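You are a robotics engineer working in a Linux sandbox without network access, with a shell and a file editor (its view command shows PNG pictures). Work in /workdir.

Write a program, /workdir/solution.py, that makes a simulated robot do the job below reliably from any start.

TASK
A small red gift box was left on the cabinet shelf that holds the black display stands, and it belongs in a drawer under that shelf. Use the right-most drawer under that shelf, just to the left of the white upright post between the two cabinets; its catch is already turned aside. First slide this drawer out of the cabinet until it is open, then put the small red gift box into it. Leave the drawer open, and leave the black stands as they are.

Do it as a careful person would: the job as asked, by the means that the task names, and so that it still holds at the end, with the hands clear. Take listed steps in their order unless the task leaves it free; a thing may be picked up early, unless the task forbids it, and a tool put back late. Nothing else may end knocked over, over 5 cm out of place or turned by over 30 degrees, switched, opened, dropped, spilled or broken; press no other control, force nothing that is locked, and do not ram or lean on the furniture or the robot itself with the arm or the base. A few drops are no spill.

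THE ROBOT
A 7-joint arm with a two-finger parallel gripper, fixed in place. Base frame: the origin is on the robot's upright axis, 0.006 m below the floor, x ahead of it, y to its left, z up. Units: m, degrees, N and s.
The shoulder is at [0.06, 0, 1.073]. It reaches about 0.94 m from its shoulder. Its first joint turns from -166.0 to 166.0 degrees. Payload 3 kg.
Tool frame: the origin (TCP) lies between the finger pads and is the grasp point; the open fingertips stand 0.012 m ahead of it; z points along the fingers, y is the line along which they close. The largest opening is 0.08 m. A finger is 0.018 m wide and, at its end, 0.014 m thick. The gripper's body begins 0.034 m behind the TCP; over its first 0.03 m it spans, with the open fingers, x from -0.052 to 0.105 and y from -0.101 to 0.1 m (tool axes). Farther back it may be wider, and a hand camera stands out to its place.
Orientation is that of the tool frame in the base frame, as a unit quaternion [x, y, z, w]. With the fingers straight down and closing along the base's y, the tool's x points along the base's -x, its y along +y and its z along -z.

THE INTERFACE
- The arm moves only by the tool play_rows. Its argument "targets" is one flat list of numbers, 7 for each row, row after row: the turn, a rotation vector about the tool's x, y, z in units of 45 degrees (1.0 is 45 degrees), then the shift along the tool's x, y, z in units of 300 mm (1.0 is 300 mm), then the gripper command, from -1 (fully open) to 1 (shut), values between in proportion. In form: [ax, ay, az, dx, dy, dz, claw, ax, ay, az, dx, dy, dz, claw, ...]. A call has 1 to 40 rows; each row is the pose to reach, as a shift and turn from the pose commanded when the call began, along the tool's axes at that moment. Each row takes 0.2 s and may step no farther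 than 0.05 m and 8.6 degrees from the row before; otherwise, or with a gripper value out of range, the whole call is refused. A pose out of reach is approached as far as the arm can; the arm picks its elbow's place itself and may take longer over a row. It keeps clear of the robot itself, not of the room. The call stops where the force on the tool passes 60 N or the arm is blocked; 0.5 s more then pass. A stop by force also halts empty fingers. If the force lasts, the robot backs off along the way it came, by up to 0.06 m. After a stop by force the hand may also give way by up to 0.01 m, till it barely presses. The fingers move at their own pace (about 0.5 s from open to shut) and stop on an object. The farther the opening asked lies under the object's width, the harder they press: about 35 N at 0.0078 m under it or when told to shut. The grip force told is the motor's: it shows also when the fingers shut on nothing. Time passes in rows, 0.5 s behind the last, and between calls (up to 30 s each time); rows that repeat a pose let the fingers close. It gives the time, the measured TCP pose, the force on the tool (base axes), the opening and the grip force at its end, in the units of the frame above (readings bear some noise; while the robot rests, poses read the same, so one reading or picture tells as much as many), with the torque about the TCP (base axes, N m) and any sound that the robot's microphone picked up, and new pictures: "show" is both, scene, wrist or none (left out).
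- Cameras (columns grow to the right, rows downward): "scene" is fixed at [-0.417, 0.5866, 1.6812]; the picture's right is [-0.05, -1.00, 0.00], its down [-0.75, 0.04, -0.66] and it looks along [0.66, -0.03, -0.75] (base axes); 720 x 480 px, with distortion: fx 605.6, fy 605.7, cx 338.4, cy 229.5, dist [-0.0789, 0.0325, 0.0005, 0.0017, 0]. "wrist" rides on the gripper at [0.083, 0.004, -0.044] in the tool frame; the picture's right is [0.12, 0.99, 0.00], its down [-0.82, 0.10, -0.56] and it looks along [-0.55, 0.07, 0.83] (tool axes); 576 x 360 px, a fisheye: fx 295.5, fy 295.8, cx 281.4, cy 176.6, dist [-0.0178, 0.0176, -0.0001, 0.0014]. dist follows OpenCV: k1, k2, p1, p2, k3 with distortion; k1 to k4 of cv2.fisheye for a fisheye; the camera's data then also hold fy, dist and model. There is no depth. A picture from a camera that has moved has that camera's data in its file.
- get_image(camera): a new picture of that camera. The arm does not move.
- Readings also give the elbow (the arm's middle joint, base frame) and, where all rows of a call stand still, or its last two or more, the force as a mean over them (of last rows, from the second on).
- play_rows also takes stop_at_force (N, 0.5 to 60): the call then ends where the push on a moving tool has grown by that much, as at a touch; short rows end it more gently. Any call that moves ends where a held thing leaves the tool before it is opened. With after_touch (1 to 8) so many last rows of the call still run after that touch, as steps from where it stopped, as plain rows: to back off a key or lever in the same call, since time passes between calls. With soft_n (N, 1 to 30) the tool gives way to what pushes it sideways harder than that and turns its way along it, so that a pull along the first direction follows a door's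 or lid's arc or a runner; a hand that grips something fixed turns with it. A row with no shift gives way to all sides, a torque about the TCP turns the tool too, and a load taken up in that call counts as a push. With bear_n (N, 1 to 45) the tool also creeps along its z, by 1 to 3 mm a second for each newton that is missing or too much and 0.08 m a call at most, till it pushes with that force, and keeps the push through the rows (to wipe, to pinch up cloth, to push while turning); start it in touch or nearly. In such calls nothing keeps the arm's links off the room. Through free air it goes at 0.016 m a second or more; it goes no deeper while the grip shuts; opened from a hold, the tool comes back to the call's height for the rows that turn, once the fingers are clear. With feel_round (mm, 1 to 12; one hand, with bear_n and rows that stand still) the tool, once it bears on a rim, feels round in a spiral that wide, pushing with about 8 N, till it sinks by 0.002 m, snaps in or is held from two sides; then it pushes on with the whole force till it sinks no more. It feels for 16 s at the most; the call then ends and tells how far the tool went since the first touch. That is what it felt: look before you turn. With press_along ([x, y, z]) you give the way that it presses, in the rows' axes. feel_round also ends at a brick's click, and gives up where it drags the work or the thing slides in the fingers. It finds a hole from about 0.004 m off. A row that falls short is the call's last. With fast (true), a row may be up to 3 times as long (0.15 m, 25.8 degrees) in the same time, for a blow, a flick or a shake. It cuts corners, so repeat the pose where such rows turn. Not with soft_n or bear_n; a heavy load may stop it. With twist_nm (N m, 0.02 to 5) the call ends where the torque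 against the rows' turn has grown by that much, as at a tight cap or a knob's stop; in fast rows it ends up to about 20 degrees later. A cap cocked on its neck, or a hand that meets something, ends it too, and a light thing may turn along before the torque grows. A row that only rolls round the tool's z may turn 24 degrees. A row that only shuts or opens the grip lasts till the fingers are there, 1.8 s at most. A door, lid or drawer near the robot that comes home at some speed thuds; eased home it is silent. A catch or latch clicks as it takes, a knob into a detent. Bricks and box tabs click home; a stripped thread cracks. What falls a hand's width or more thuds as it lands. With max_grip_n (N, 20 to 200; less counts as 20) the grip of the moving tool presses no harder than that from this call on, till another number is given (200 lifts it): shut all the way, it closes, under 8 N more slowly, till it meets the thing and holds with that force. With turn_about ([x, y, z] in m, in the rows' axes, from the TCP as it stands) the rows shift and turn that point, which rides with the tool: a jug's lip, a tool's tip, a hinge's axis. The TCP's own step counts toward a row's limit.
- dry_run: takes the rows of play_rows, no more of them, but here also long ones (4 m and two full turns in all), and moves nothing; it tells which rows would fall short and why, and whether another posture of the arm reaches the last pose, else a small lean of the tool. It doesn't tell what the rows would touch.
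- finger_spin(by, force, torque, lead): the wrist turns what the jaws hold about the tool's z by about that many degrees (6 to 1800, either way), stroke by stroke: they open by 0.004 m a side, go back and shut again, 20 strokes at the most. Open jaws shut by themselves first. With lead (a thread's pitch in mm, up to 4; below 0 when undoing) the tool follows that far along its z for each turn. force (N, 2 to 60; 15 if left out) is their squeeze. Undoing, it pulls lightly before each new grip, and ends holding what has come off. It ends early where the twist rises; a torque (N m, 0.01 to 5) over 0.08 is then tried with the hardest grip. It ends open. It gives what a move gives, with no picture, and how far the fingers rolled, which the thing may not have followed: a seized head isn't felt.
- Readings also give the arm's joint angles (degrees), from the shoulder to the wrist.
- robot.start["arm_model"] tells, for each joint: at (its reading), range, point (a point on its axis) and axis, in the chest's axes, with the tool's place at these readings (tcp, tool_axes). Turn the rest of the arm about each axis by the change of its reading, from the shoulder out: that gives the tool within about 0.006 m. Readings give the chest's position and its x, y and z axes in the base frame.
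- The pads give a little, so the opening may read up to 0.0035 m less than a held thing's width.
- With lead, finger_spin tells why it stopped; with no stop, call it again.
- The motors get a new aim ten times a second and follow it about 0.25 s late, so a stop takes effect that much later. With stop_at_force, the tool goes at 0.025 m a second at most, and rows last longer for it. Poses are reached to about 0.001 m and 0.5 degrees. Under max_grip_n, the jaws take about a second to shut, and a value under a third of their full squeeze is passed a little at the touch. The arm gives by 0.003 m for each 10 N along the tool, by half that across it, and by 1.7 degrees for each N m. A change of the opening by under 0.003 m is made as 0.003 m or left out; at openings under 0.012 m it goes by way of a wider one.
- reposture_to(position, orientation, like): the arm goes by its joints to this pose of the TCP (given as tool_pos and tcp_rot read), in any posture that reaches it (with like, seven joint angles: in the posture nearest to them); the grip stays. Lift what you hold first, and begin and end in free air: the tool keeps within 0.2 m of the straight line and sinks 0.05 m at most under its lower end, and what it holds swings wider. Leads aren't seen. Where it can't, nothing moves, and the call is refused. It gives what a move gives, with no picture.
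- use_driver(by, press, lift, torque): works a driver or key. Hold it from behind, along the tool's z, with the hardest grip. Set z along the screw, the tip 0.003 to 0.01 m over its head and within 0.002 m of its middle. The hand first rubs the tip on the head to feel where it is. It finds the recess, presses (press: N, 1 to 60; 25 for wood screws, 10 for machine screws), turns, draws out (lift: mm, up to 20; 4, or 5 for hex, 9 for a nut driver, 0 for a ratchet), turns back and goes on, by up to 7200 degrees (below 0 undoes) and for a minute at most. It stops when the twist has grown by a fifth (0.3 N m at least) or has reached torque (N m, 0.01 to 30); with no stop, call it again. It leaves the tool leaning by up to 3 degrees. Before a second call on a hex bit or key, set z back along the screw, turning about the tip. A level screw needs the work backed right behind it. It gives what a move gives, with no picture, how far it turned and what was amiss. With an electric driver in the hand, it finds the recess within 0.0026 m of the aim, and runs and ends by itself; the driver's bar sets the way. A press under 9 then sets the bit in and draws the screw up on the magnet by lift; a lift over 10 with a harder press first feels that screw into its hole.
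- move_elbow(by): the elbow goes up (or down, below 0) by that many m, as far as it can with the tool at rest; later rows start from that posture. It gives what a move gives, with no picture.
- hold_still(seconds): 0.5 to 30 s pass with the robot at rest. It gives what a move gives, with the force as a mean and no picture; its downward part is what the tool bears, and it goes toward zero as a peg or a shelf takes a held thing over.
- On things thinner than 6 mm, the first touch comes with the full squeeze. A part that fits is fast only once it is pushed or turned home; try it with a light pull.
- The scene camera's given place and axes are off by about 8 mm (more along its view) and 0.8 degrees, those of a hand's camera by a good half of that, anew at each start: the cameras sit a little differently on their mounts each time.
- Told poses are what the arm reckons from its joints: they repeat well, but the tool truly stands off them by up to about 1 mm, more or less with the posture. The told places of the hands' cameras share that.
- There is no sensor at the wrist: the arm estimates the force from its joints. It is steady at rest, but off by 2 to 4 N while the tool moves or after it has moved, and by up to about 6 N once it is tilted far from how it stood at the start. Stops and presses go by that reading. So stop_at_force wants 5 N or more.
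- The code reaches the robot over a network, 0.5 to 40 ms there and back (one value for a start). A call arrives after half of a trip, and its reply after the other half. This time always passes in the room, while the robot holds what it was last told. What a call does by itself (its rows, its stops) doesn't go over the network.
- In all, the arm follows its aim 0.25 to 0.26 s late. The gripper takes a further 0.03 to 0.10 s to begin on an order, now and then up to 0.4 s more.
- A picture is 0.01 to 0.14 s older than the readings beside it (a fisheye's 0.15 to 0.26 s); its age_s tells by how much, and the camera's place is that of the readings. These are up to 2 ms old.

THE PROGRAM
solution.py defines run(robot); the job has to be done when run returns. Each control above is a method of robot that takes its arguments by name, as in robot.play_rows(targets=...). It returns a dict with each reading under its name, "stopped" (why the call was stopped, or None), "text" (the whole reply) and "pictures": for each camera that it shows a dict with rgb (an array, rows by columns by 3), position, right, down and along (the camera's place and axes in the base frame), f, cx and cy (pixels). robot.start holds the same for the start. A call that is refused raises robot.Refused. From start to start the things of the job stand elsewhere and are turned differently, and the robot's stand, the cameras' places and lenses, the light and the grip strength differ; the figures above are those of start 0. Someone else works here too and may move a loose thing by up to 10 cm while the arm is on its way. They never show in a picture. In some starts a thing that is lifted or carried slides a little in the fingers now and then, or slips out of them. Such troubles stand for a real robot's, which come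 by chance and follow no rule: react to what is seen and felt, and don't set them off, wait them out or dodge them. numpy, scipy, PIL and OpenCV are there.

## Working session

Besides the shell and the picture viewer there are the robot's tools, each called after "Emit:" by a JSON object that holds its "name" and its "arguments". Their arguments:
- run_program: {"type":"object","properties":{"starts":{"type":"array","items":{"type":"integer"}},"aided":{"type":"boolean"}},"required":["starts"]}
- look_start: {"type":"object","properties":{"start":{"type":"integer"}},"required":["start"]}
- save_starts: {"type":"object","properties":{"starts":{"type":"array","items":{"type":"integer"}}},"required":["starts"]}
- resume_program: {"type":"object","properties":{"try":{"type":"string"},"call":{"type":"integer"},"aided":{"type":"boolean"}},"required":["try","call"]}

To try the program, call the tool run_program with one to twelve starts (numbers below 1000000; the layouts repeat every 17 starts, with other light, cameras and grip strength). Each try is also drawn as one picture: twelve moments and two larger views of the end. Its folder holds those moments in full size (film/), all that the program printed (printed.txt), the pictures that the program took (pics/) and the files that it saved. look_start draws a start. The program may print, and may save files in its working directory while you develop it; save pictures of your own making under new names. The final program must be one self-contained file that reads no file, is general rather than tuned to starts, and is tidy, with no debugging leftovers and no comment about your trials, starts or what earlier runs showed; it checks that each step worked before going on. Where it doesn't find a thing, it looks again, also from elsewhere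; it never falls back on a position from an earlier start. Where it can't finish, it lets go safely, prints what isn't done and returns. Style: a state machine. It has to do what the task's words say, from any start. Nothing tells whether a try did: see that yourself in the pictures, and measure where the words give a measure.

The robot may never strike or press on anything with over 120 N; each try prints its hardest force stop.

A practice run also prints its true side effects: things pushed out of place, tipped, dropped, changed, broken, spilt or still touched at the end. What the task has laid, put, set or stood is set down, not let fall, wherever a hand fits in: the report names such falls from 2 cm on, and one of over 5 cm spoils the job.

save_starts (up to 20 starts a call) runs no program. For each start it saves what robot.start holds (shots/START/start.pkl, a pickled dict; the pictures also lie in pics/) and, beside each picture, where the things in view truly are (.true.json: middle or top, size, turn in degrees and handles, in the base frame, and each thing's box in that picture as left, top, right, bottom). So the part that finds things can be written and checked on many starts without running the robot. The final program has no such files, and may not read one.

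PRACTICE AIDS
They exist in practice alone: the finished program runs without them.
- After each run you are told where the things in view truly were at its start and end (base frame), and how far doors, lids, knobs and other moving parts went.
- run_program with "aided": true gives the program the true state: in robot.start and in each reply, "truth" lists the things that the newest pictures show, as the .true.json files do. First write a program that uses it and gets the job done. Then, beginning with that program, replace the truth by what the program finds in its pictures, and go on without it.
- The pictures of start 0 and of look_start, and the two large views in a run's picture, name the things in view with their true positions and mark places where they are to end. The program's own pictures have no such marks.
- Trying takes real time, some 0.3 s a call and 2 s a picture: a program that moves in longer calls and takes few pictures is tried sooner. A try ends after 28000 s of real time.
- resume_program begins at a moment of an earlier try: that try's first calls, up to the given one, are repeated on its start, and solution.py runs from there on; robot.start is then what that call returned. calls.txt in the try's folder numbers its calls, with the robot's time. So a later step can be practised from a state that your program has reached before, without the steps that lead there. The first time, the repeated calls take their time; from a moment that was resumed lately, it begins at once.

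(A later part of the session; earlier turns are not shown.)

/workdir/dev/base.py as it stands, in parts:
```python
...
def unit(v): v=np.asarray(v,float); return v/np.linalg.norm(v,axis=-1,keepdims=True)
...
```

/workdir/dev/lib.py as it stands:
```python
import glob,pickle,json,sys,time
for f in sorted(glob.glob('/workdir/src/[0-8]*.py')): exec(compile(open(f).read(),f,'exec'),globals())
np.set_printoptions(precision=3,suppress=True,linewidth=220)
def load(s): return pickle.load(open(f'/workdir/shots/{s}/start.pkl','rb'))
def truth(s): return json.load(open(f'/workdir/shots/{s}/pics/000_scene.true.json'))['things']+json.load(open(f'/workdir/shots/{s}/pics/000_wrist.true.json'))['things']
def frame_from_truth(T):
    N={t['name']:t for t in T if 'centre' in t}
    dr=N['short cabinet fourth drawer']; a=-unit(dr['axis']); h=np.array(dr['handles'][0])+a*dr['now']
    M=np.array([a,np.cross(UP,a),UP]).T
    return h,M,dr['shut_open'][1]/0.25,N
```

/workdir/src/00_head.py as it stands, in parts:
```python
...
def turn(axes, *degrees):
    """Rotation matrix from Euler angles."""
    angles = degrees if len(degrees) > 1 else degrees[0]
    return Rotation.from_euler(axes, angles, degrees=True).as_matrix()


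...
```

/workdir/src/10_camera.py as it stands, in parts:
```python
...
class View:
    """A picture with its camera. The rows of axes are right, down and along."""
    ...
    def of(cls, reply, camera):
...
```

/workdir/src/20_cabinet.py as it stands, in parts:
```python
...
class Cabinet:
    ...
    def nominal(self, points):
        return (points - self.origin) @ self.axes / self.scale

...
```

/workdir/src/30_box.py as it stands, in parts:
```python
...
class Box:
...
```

View /workdir/dev/m0.png

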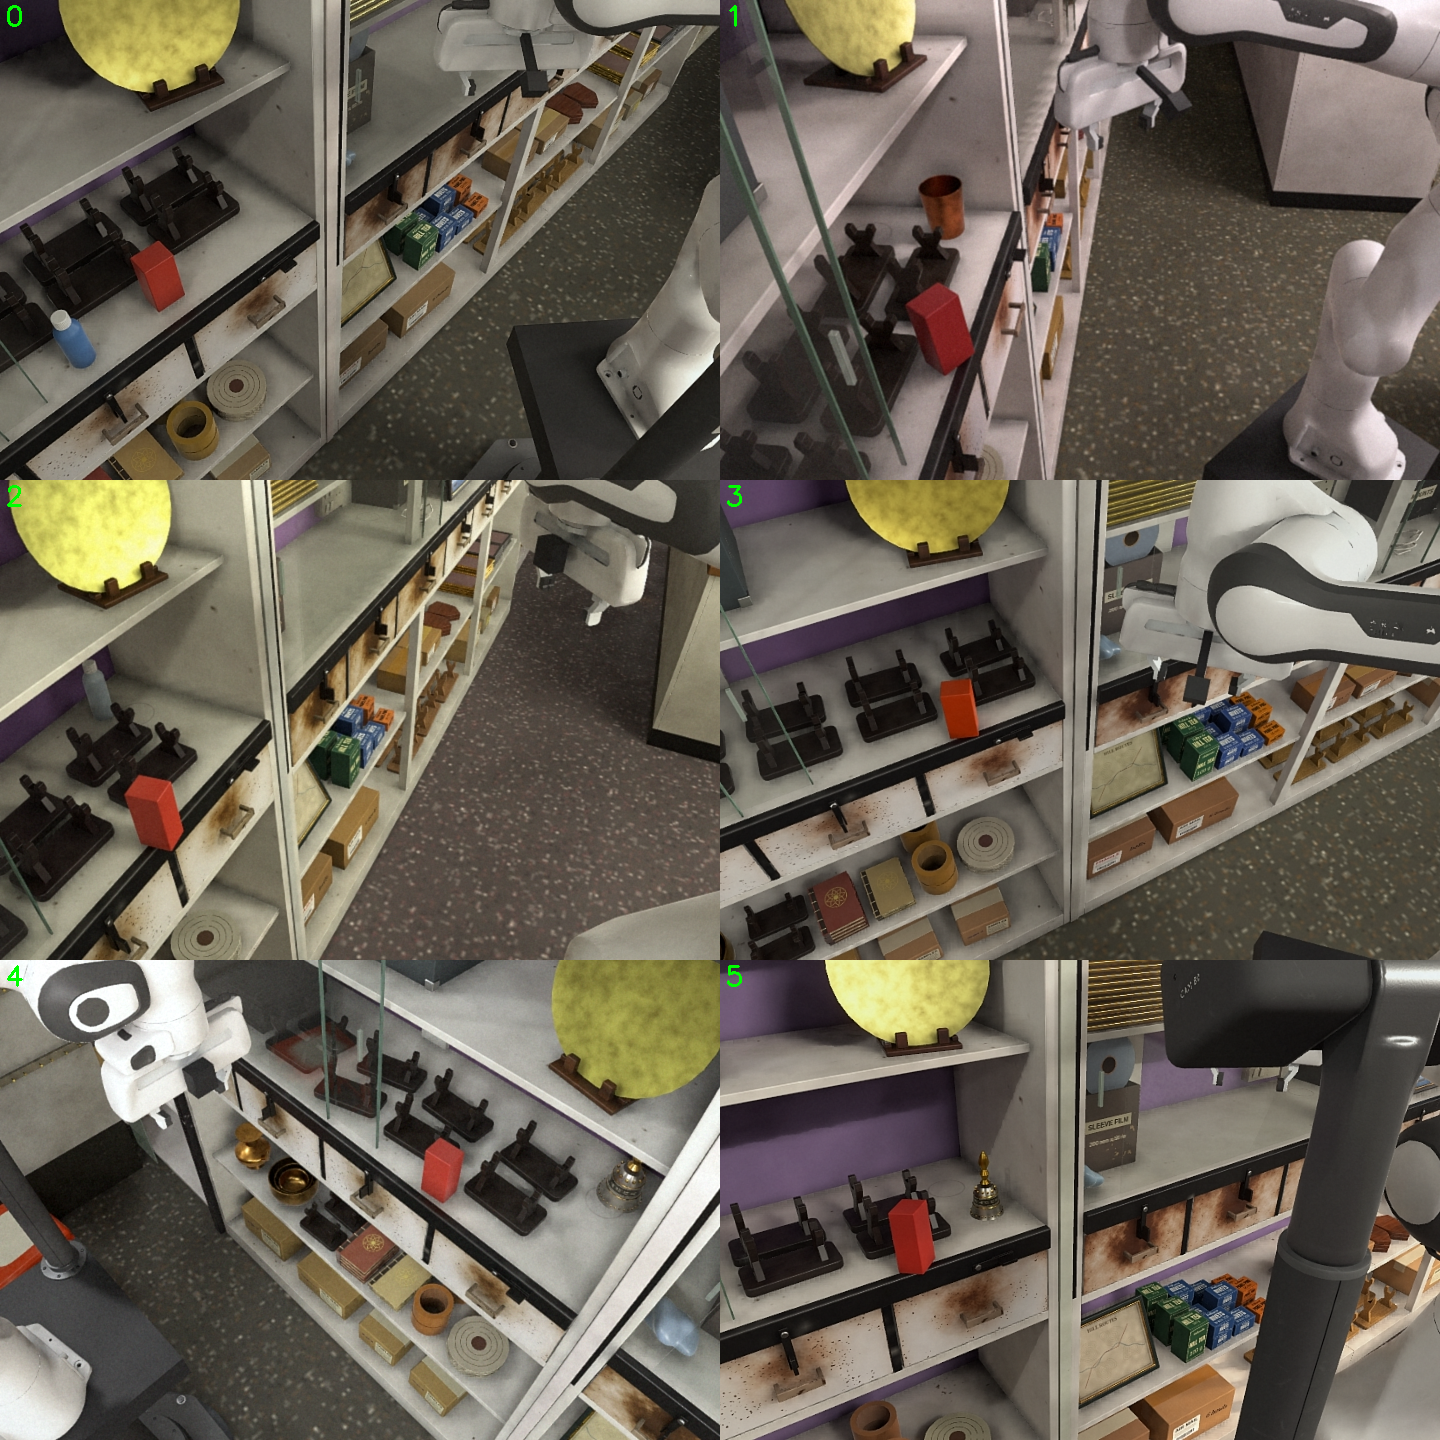

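View /workdir/dev/m1.png

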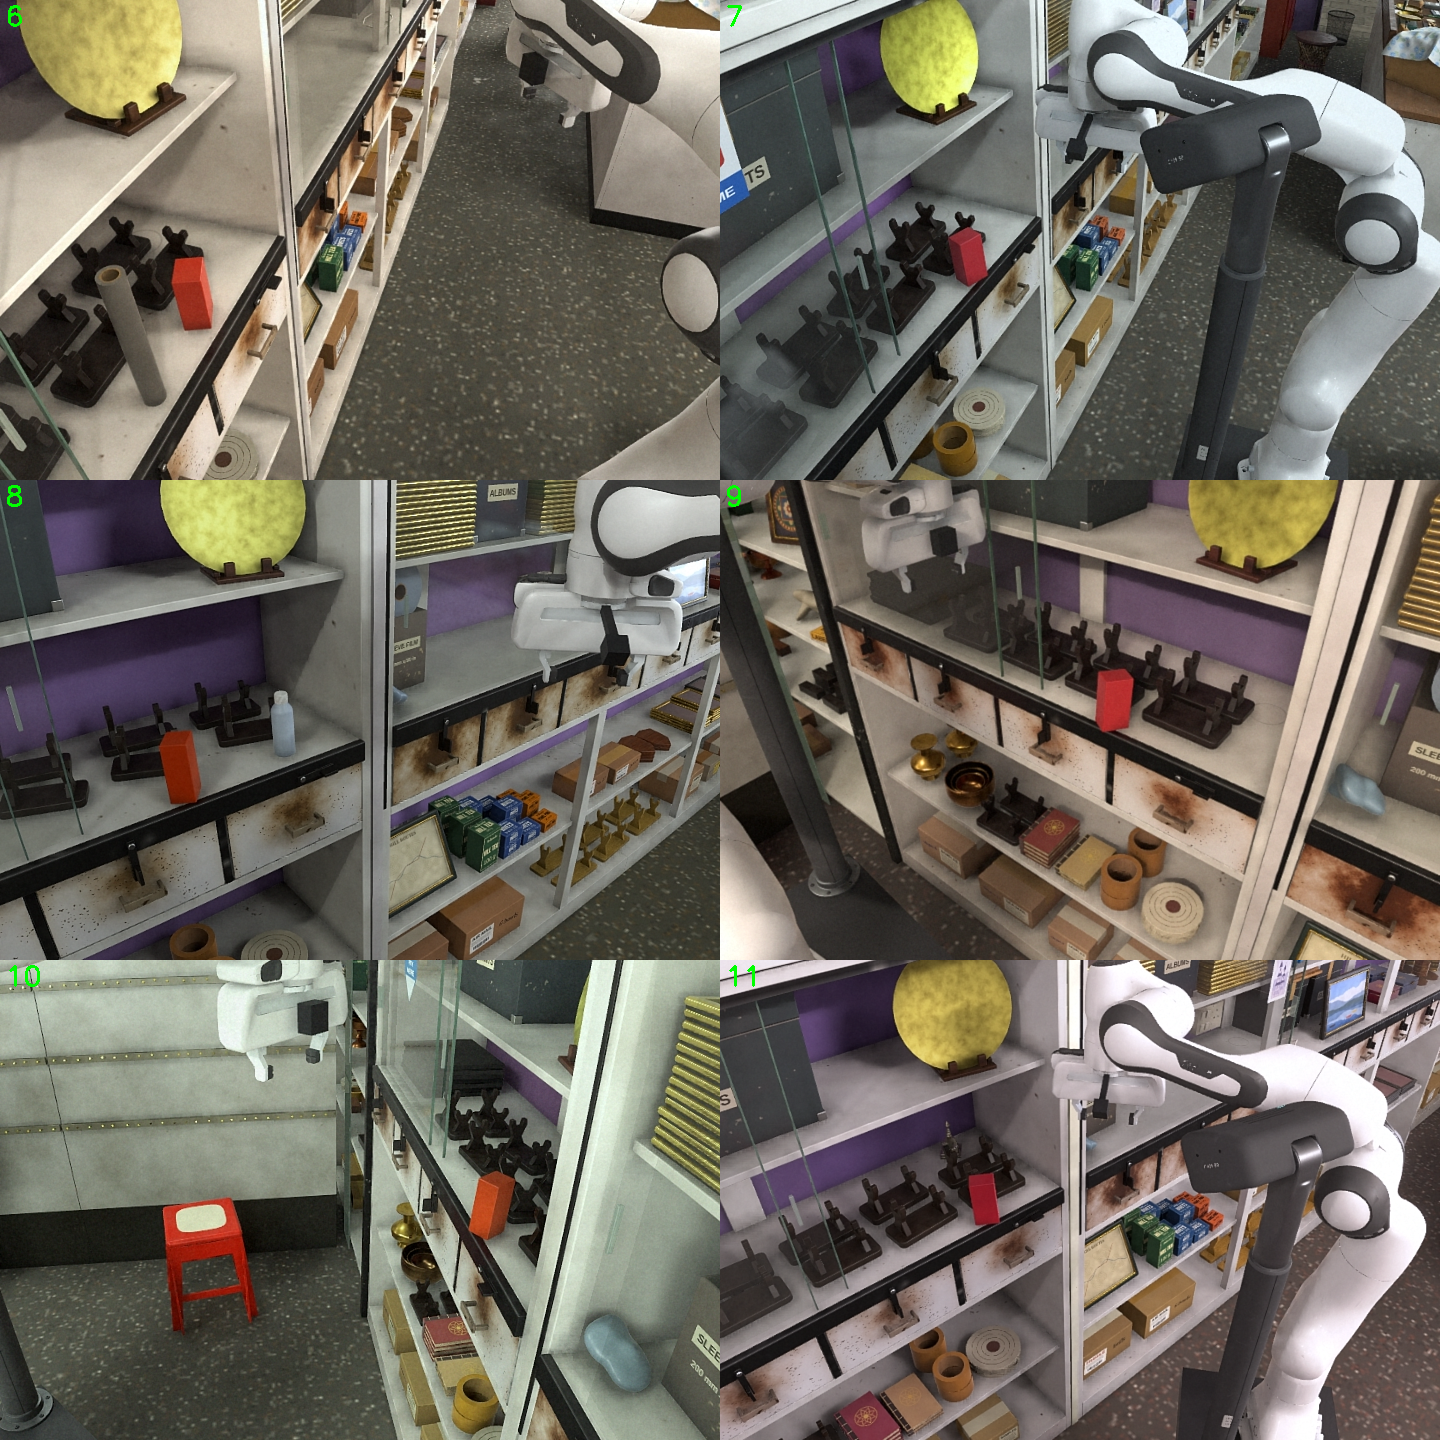

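View /workdir/dev/m2.png

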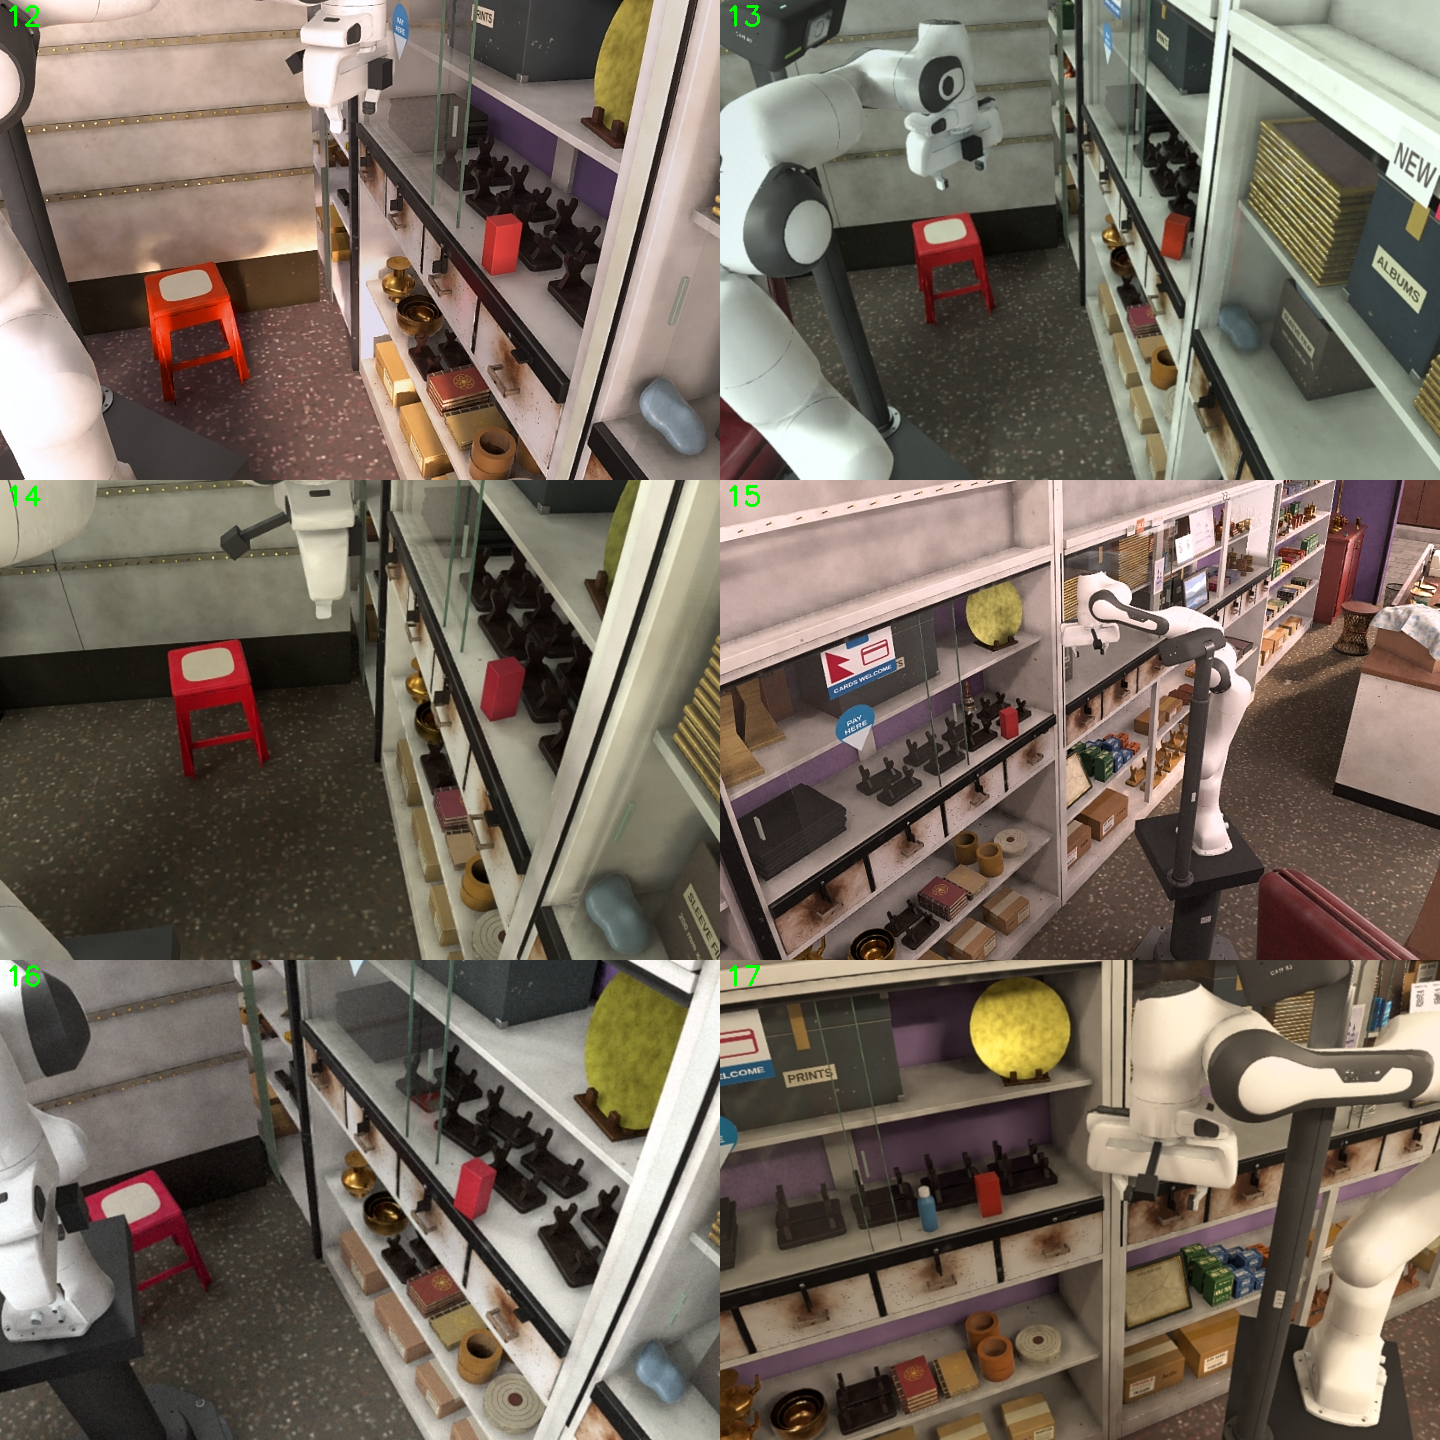

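View /workdir/dev/w.png

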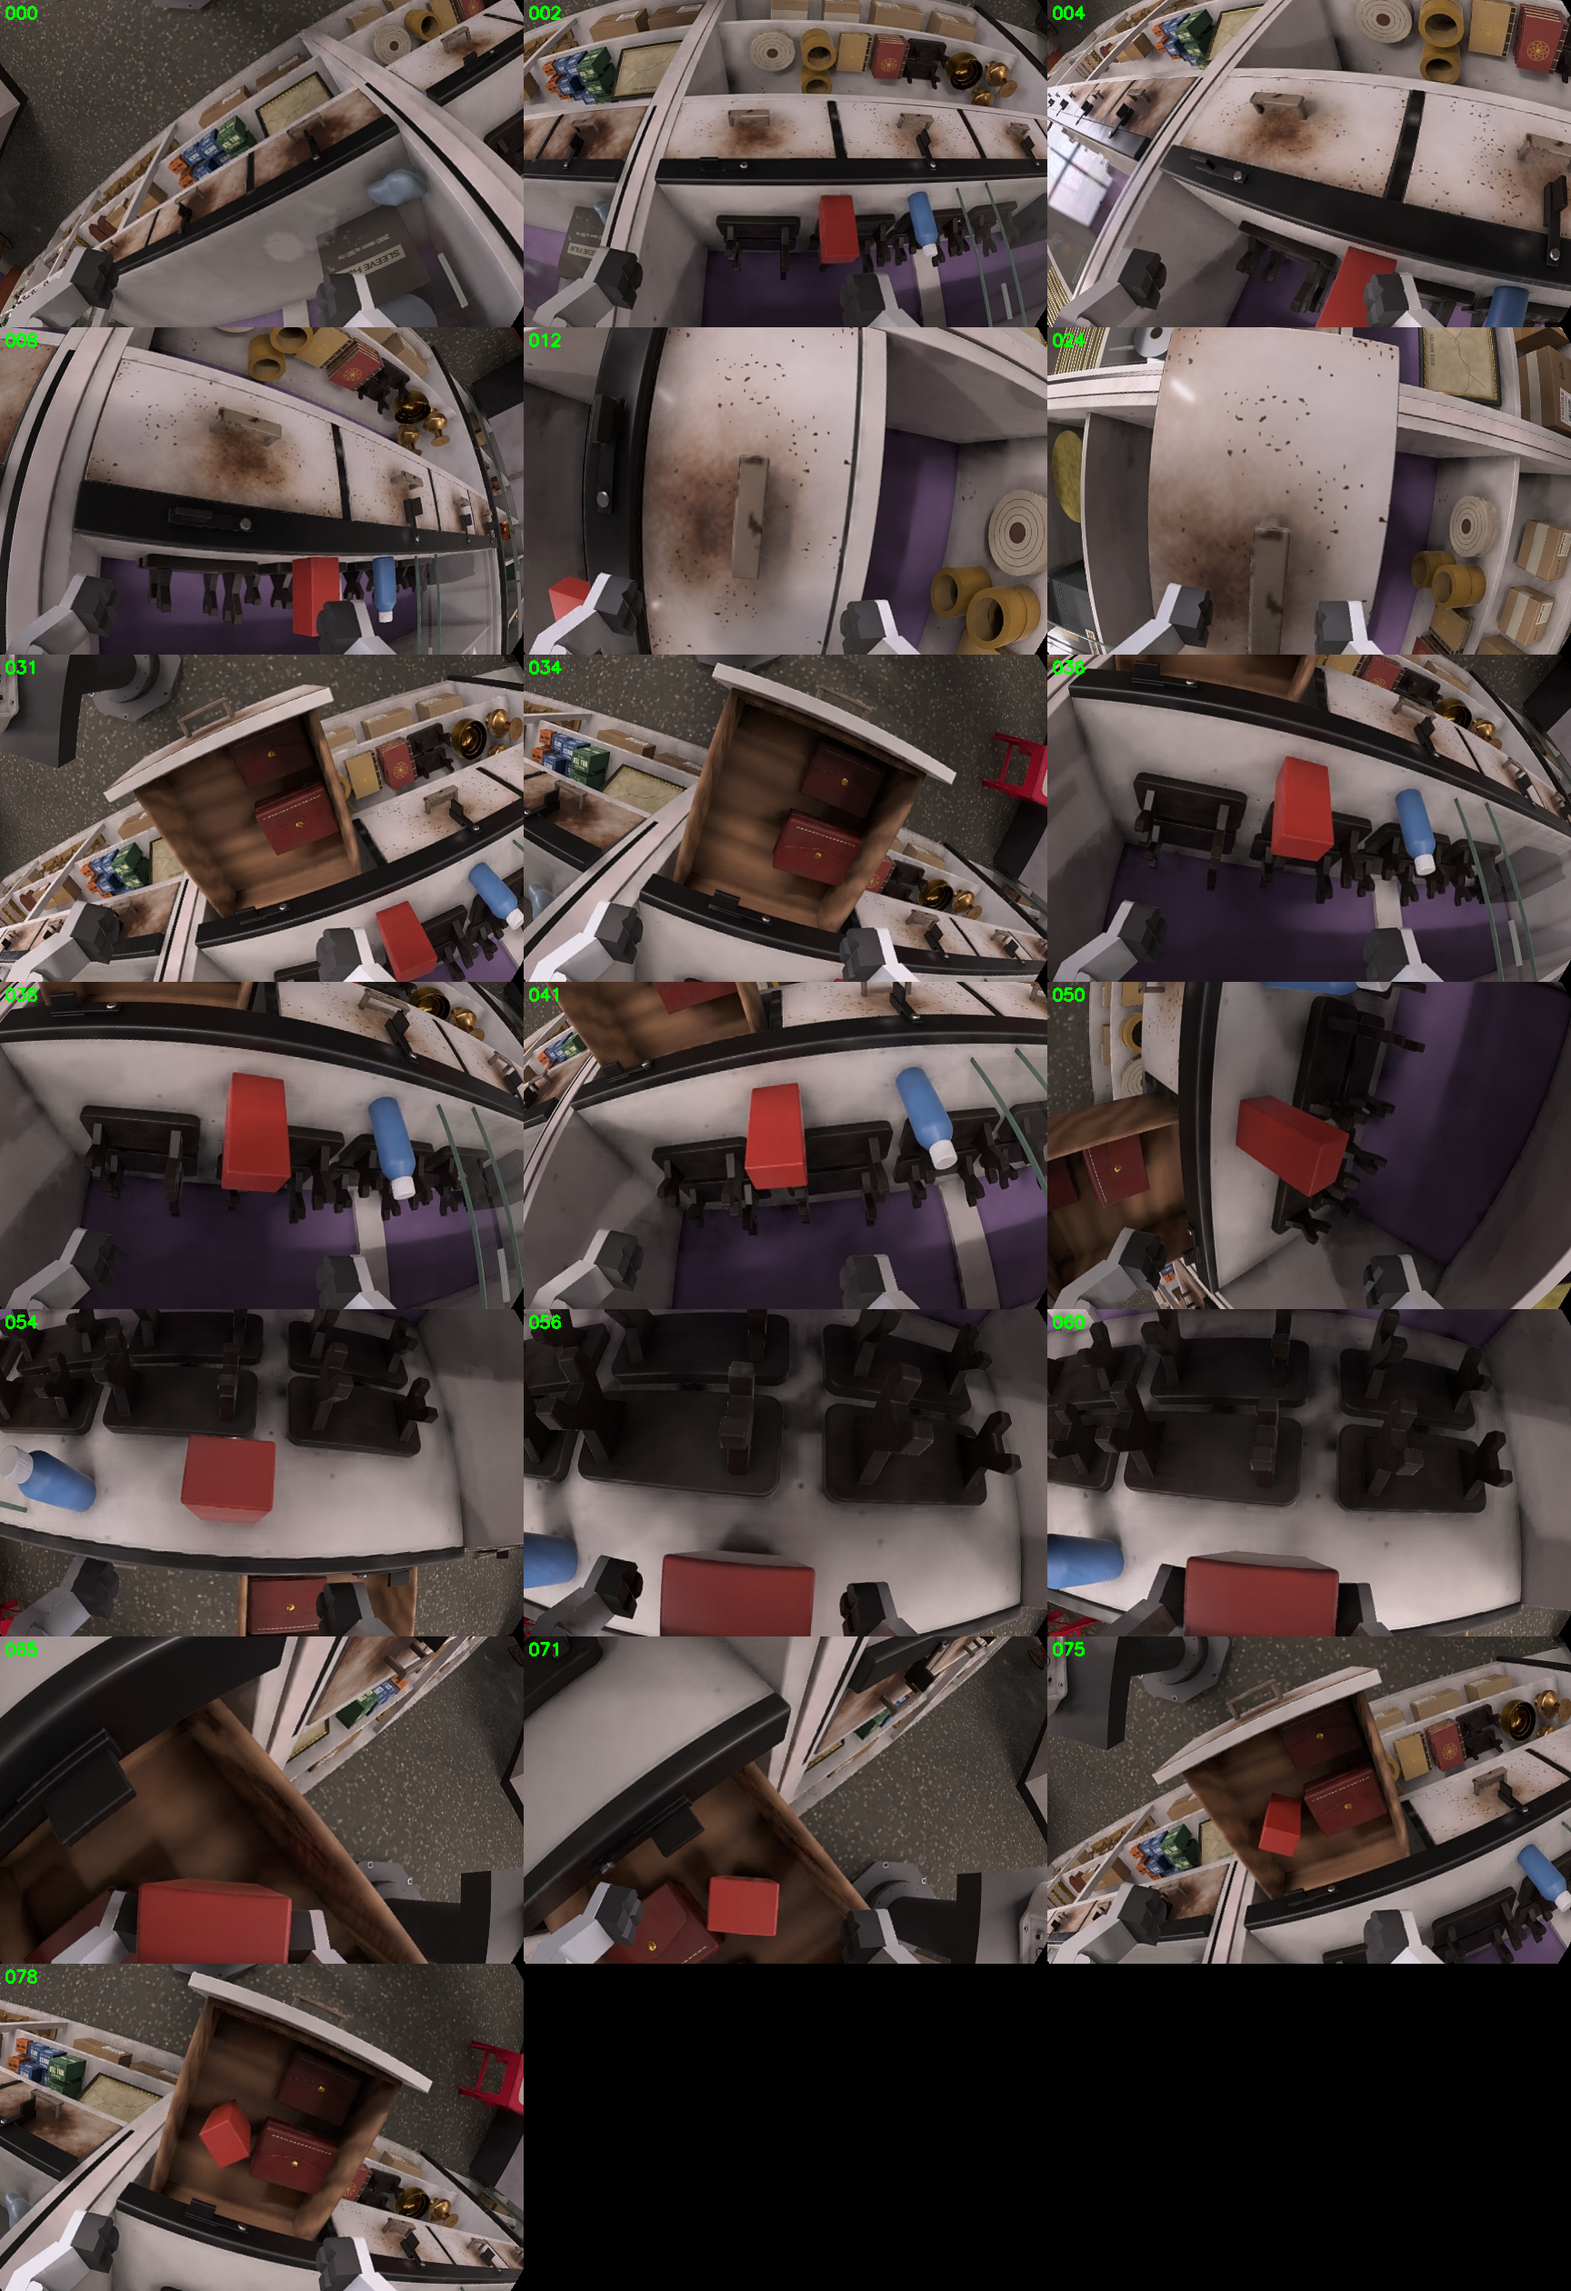

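```bash
cd /workdir && cat >> dev/lib.py <<'E'
RUNS=sorted(glob.glob('/workdir/runs/00[89]_start*'),key=lambda d:int(d.split('start')[1]))
def rlog(d): return pickle.load(open(d+'/log.pkl','rb'))
def tagged(L,tag,cam='wrist'): return [r for n,k,r in L if any(a[0]==tag for a in r.get('notes',[])) and cam in r.get('pictures',{})]
def true_cab(T):
    ds=[t for t in T if t['name']=='short cabinet fourth drawer' and 'now' in t]
    if not ds: return None
    t=ds[0]; a=-unit(t['axis']); s=t['shut_open'][1]/0.25
    return Cabinet(np.array(t['handles'][0])+a*t['now'],np.degrees(np.arctan2(a[1],a[0])),s,t['now']/s)
def true_box(T):
    for t in T:
        if t['name']=='gift box': return Box(np.array(t['centre']),turn('z',t['yaw']),np.array(t['size']))
def montage(ims,c,name='/workdir/dev/w.png',scale=1):
    ims=list(ims)
    while len(ims)%c: ims.append(ims[0]*0)
    m=np.vstack([np.hstack(ims[i:i+c]) for i in range(0,len(ims),c)])
    cv2.imwrite(name,cv2.resize(m,None,fx=scale,fy=scale,interpolation=cv2.INTER_AREA)[...,::-1] if m.ndim==3 else m)
E
cat > dev/t.py <<'E'
from lib import *
ims=[]
for d in RUNS:
    L=rlog(d); c=true_cab(L[0][2]['truth'])
    last=None; out=[]
    for i,(n,k,r) in enumerate(L):
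        b=true_box(r.get('truth') or [])
        if any(a[0]=='held' for a in r.get('notes',[])): break
        if b and (last is None or np.linalg.norm(b.centre-last)>0.003): out.append((i,c.nominal(b.centre))); last=b.centre
    print(d[-12:],out,[l.strip() for l in open(d+'/trace.txt') if l.startswith('# down')])
    v=View.of(tagged(L,'cab')[0],'wrist'); im=v.rgb.copy()
    cv2.drawContours(im,cv2.findContours(v.usable,cv2.RETR_LIST,cv2.CHAIN_APPROX_NONE)[0],-1,(0,255,0),1); ims.append(im)
montage(ims,3,scale=0.8)
print([true_cab(truth(s)).opening for s in range(57)])
print([t for t in truth(0) if 'fourth' in t['name'] or 'gift' in t['name']])
E
cd dev && python3 t.py
```

```text
s/009_start0 [(0, array([0.081, 0.139, 0.165])), (47, array([0.082, 0.14 , 0.2  ]))] ['# down [-0.0004  0.0005 -0.0003]']
s/008_start1 [(0, array([0.047, 0.194, 0.168])), (50, array([0.045, 0.193, 0.184]))] ['# down [-0.0003 -0.0003  0.0019]']
s/008_start2 [(0, array([0.021, 0.159, 0.169])), (45, array([0.022, 0.158, 0.184]))] ['# down [ 0.0004 -0.0006  0.0008]']
s/008_start3 [(0, array([0.048, 0.047, 0.167])), (41, array([0.049, 0.046, 0.186]))] ['# down [0.     0.0001 0.0014]']
s/008_start4 [(0, array([0.059, 0.168, 0.165]))] ['# down [0.0009 0.0001 0.0249]']
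s/009_start5 [(0, array([0.038, 0.089, 0.168])), (50, array([0.037, 0.087, 0.2  ]))] ['# down [ 0.0007 -0.0001  0.0021]']
s/009_start6 [(0, array([0.072, 0.072, 0.165])), (41, array([0.072, 0.071, 0.199]))] ['# down [-0.     -0.0002  0.001 ]']
s/009_start8 [(0, array([0.054, 0.188, 0.167])), (49, array([0.054, 0.189, 0.199]))] ['# down [0.0002 0.0008 0.0024]']
s/009_start9 [(0, array([0.043, 0.158, 0.167])), (41, array([0.044, 0.157, 0.201]))] ['# down [0.0003 0.0006 0.0011]']
/009_start10 [(0, array([0.047, 0.077, 0.167])), (46, array([0.046, 0.077, 0.201]))] ['# down [-0.001   0.0002  0.0007]']
/009_start11 [(0, array([0.048, 0.05 , 0.167])), (41, array([0.047, 0.048, 0.199]))] ['# down [0.0002 0.0001 0.0023]']
/009_start13 [(0, array([0.059, 0.042, 0.167])), (42, array([0.062, 0.039, 0.167]))] []
/009_start15 [(0, array([0.062, 0.072, 0.165]))] []
/009_start16 [(0, array([0.046, 0.183, 0.166])), (42, array([0.046, 0.184, 0.201]))] ['# down [ 0.     -0.0012  0.0013]']
[0.0, 0.0, 0.0, 0.0, 0.0, 0.0, 0.0, 0.0, 0.0, 0.0, 0.0, 0.0, 0.0, 0.0, 0.0, 0.0, 0.0, 0.0, 0.0, 0.0, 0.0, 0.0, 0.0, 0.0, 0.0, 0.0, 0.0, 0.0, 0.0, 0.0, 0.0, 0.0, 0.0, 0.0, 0.0, 0.0, 0.0, 0.0, 0.0, 0.0, 0.0, 0.0, 0.0, 0.0, 0.0, 0.0, 0.0, 0.0, 0.0, 0.0, 0.0, 0.0, 0.0, 0.0, 0.0, 0.0, 0.0]
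[{'name': 'short cabinet fourth drawer', 'centre': [0.244, 0.738, 0.826], 'handles': [[0.146, 0.65, 0.842]], 'moves': 'slides', 'axis': [-0.74, -0.67, 0.0], 'now': 0.0, 'shut_open': [0.0, 0.232], 'box': [192, 242, 317, 373]}, {'name': 'gift box', 'centre': [0.115, 0.796, 0.995], 'size': [0.037, 0.046, 0.093], 'yaw': 40.0, 'tilt': 0, 'foot_top_z': [0.949, 1.042], 'box': [130, 241, 185, 313]}, {'name': 'short cabinet fourth drawer', 'centre': [0.244, 0.738, 0.826], 'handles': [[0.146, 0.65, 0.842]], 'moves': 'slides', 'axis': [-0.74, -0.67, 0.0], 'now': 0.0, 'shut_open': [0.0, 0.232], 'box': [410, -27, 596, 128]}, {'name': 'gift box', 'centre': [0.115, 0.796, 0.995], 'size': [0.037, 0.046, 0.093], 'yaw': 40.0, 'tilt': 0, 'foot_top_z': [0.949, 1.042], 'box': [590, 48, 613, 90]}]
```

View /workdir/dev/w.png

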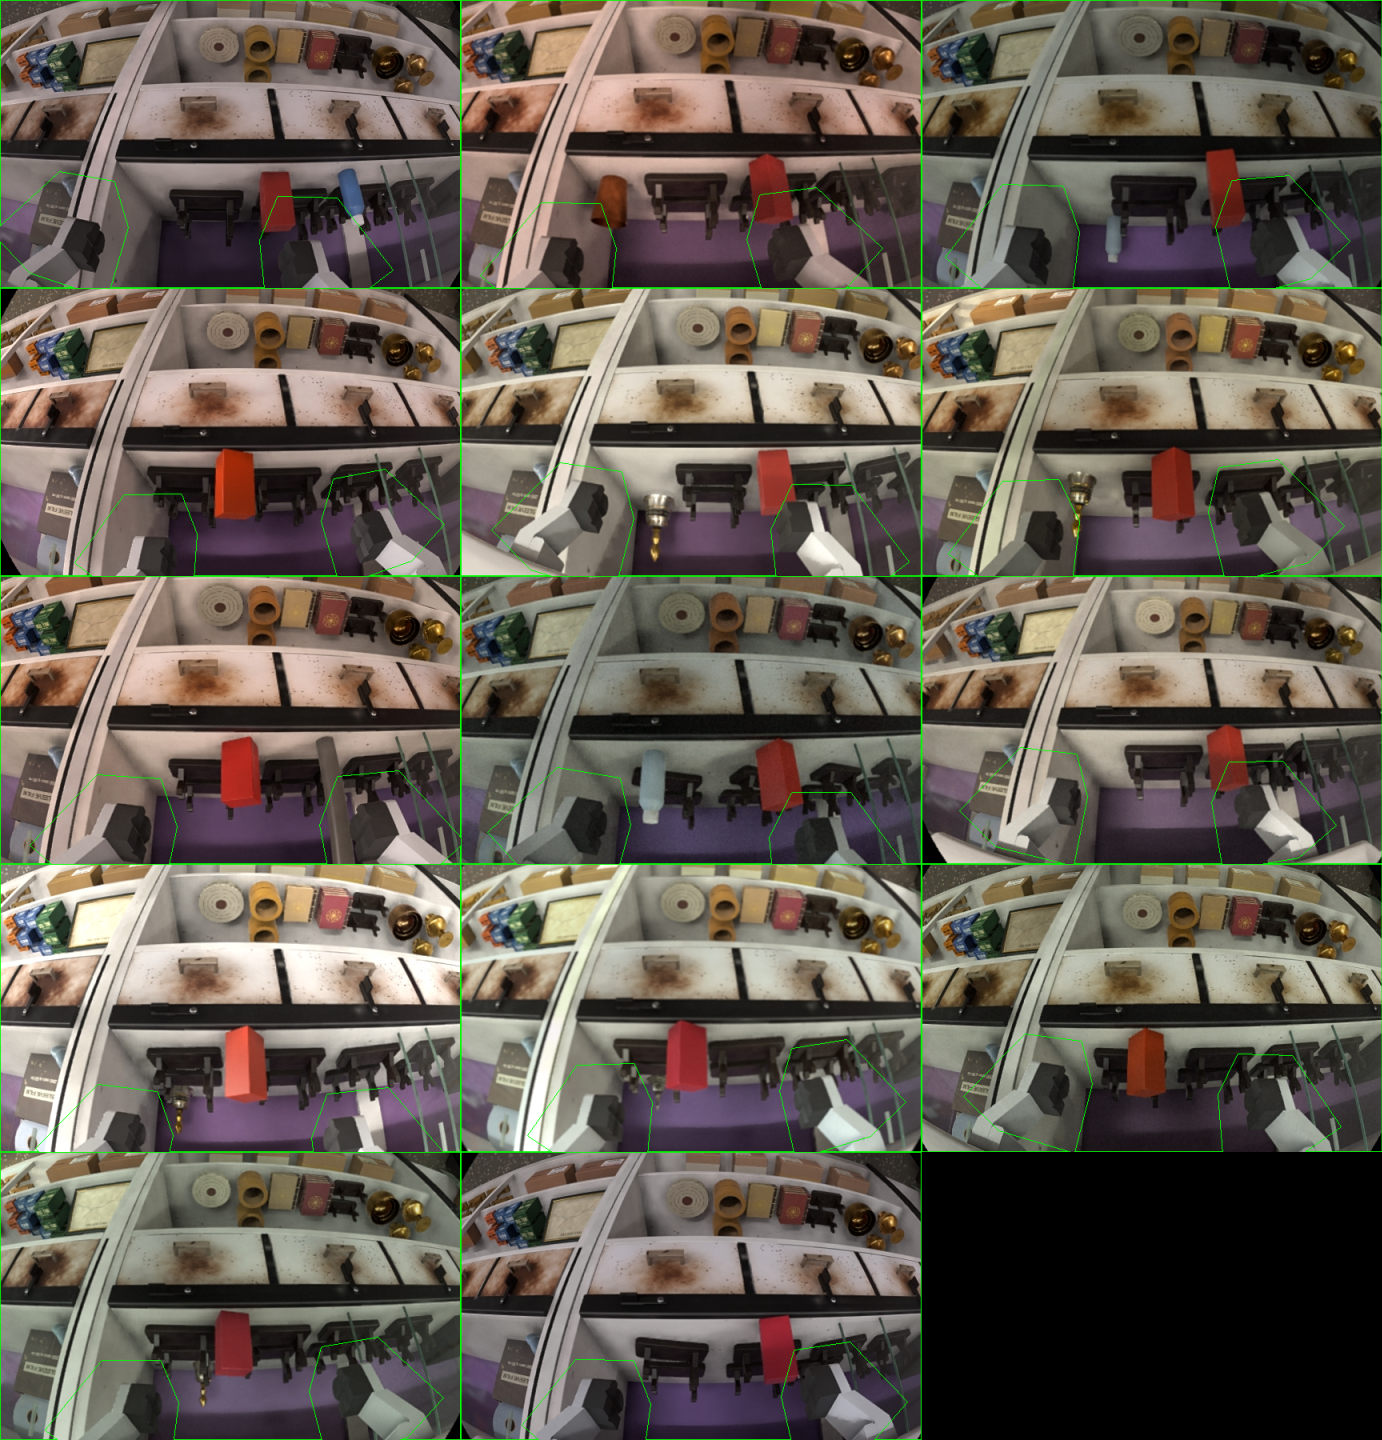

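```bash
cd /workdir/dev && cat > t.py <<'E'
from lib import *
L=rlog(RUNS[4]); ims=[View.of(r,'wrist').rgb[::-1,::-1] for r in tagged(L,'cab')+tagged(L,'tray')[:1]]
montage([cv2.resize(i,None,fx=1.4,fy=1.4,interpolation=cv2.INTER_CUBIC) for i in ims],2)
for s in range(0,57,3):
    v=View.of(load(s),'wrist'); m=cv2.erode((v.rgb.max(2)<4).astype(np.uint8),np.ones((3,3)))
    n,lab=cv2.connectedComponents(m); ids={lab[0,0],lab[-1,0],lab[0,-1],lab[-1,-1]}-{0}
    y,x=np.nonzero(np.isin(lab,list(ids)))
    if len(x): print(s,v.focal[0],(np.hypot(x-v.middle[0],y-v.middle[1])/v.focal[0]).min().round(3),end=' | ')
E
python3 t.py
```

```text
0 295.5 1.138 | 3 299.8 1.094 | 9 291.1 1.133 | 12 308.2 1.053 | 15 300.6 1.139 | 18 296.4 1.115 | 21 296.6 1.081 | 24 312.7 1.075 | 30 329.1 1.06 | 42 310.3 1.111 | 51 301.0 1.088 | 
```

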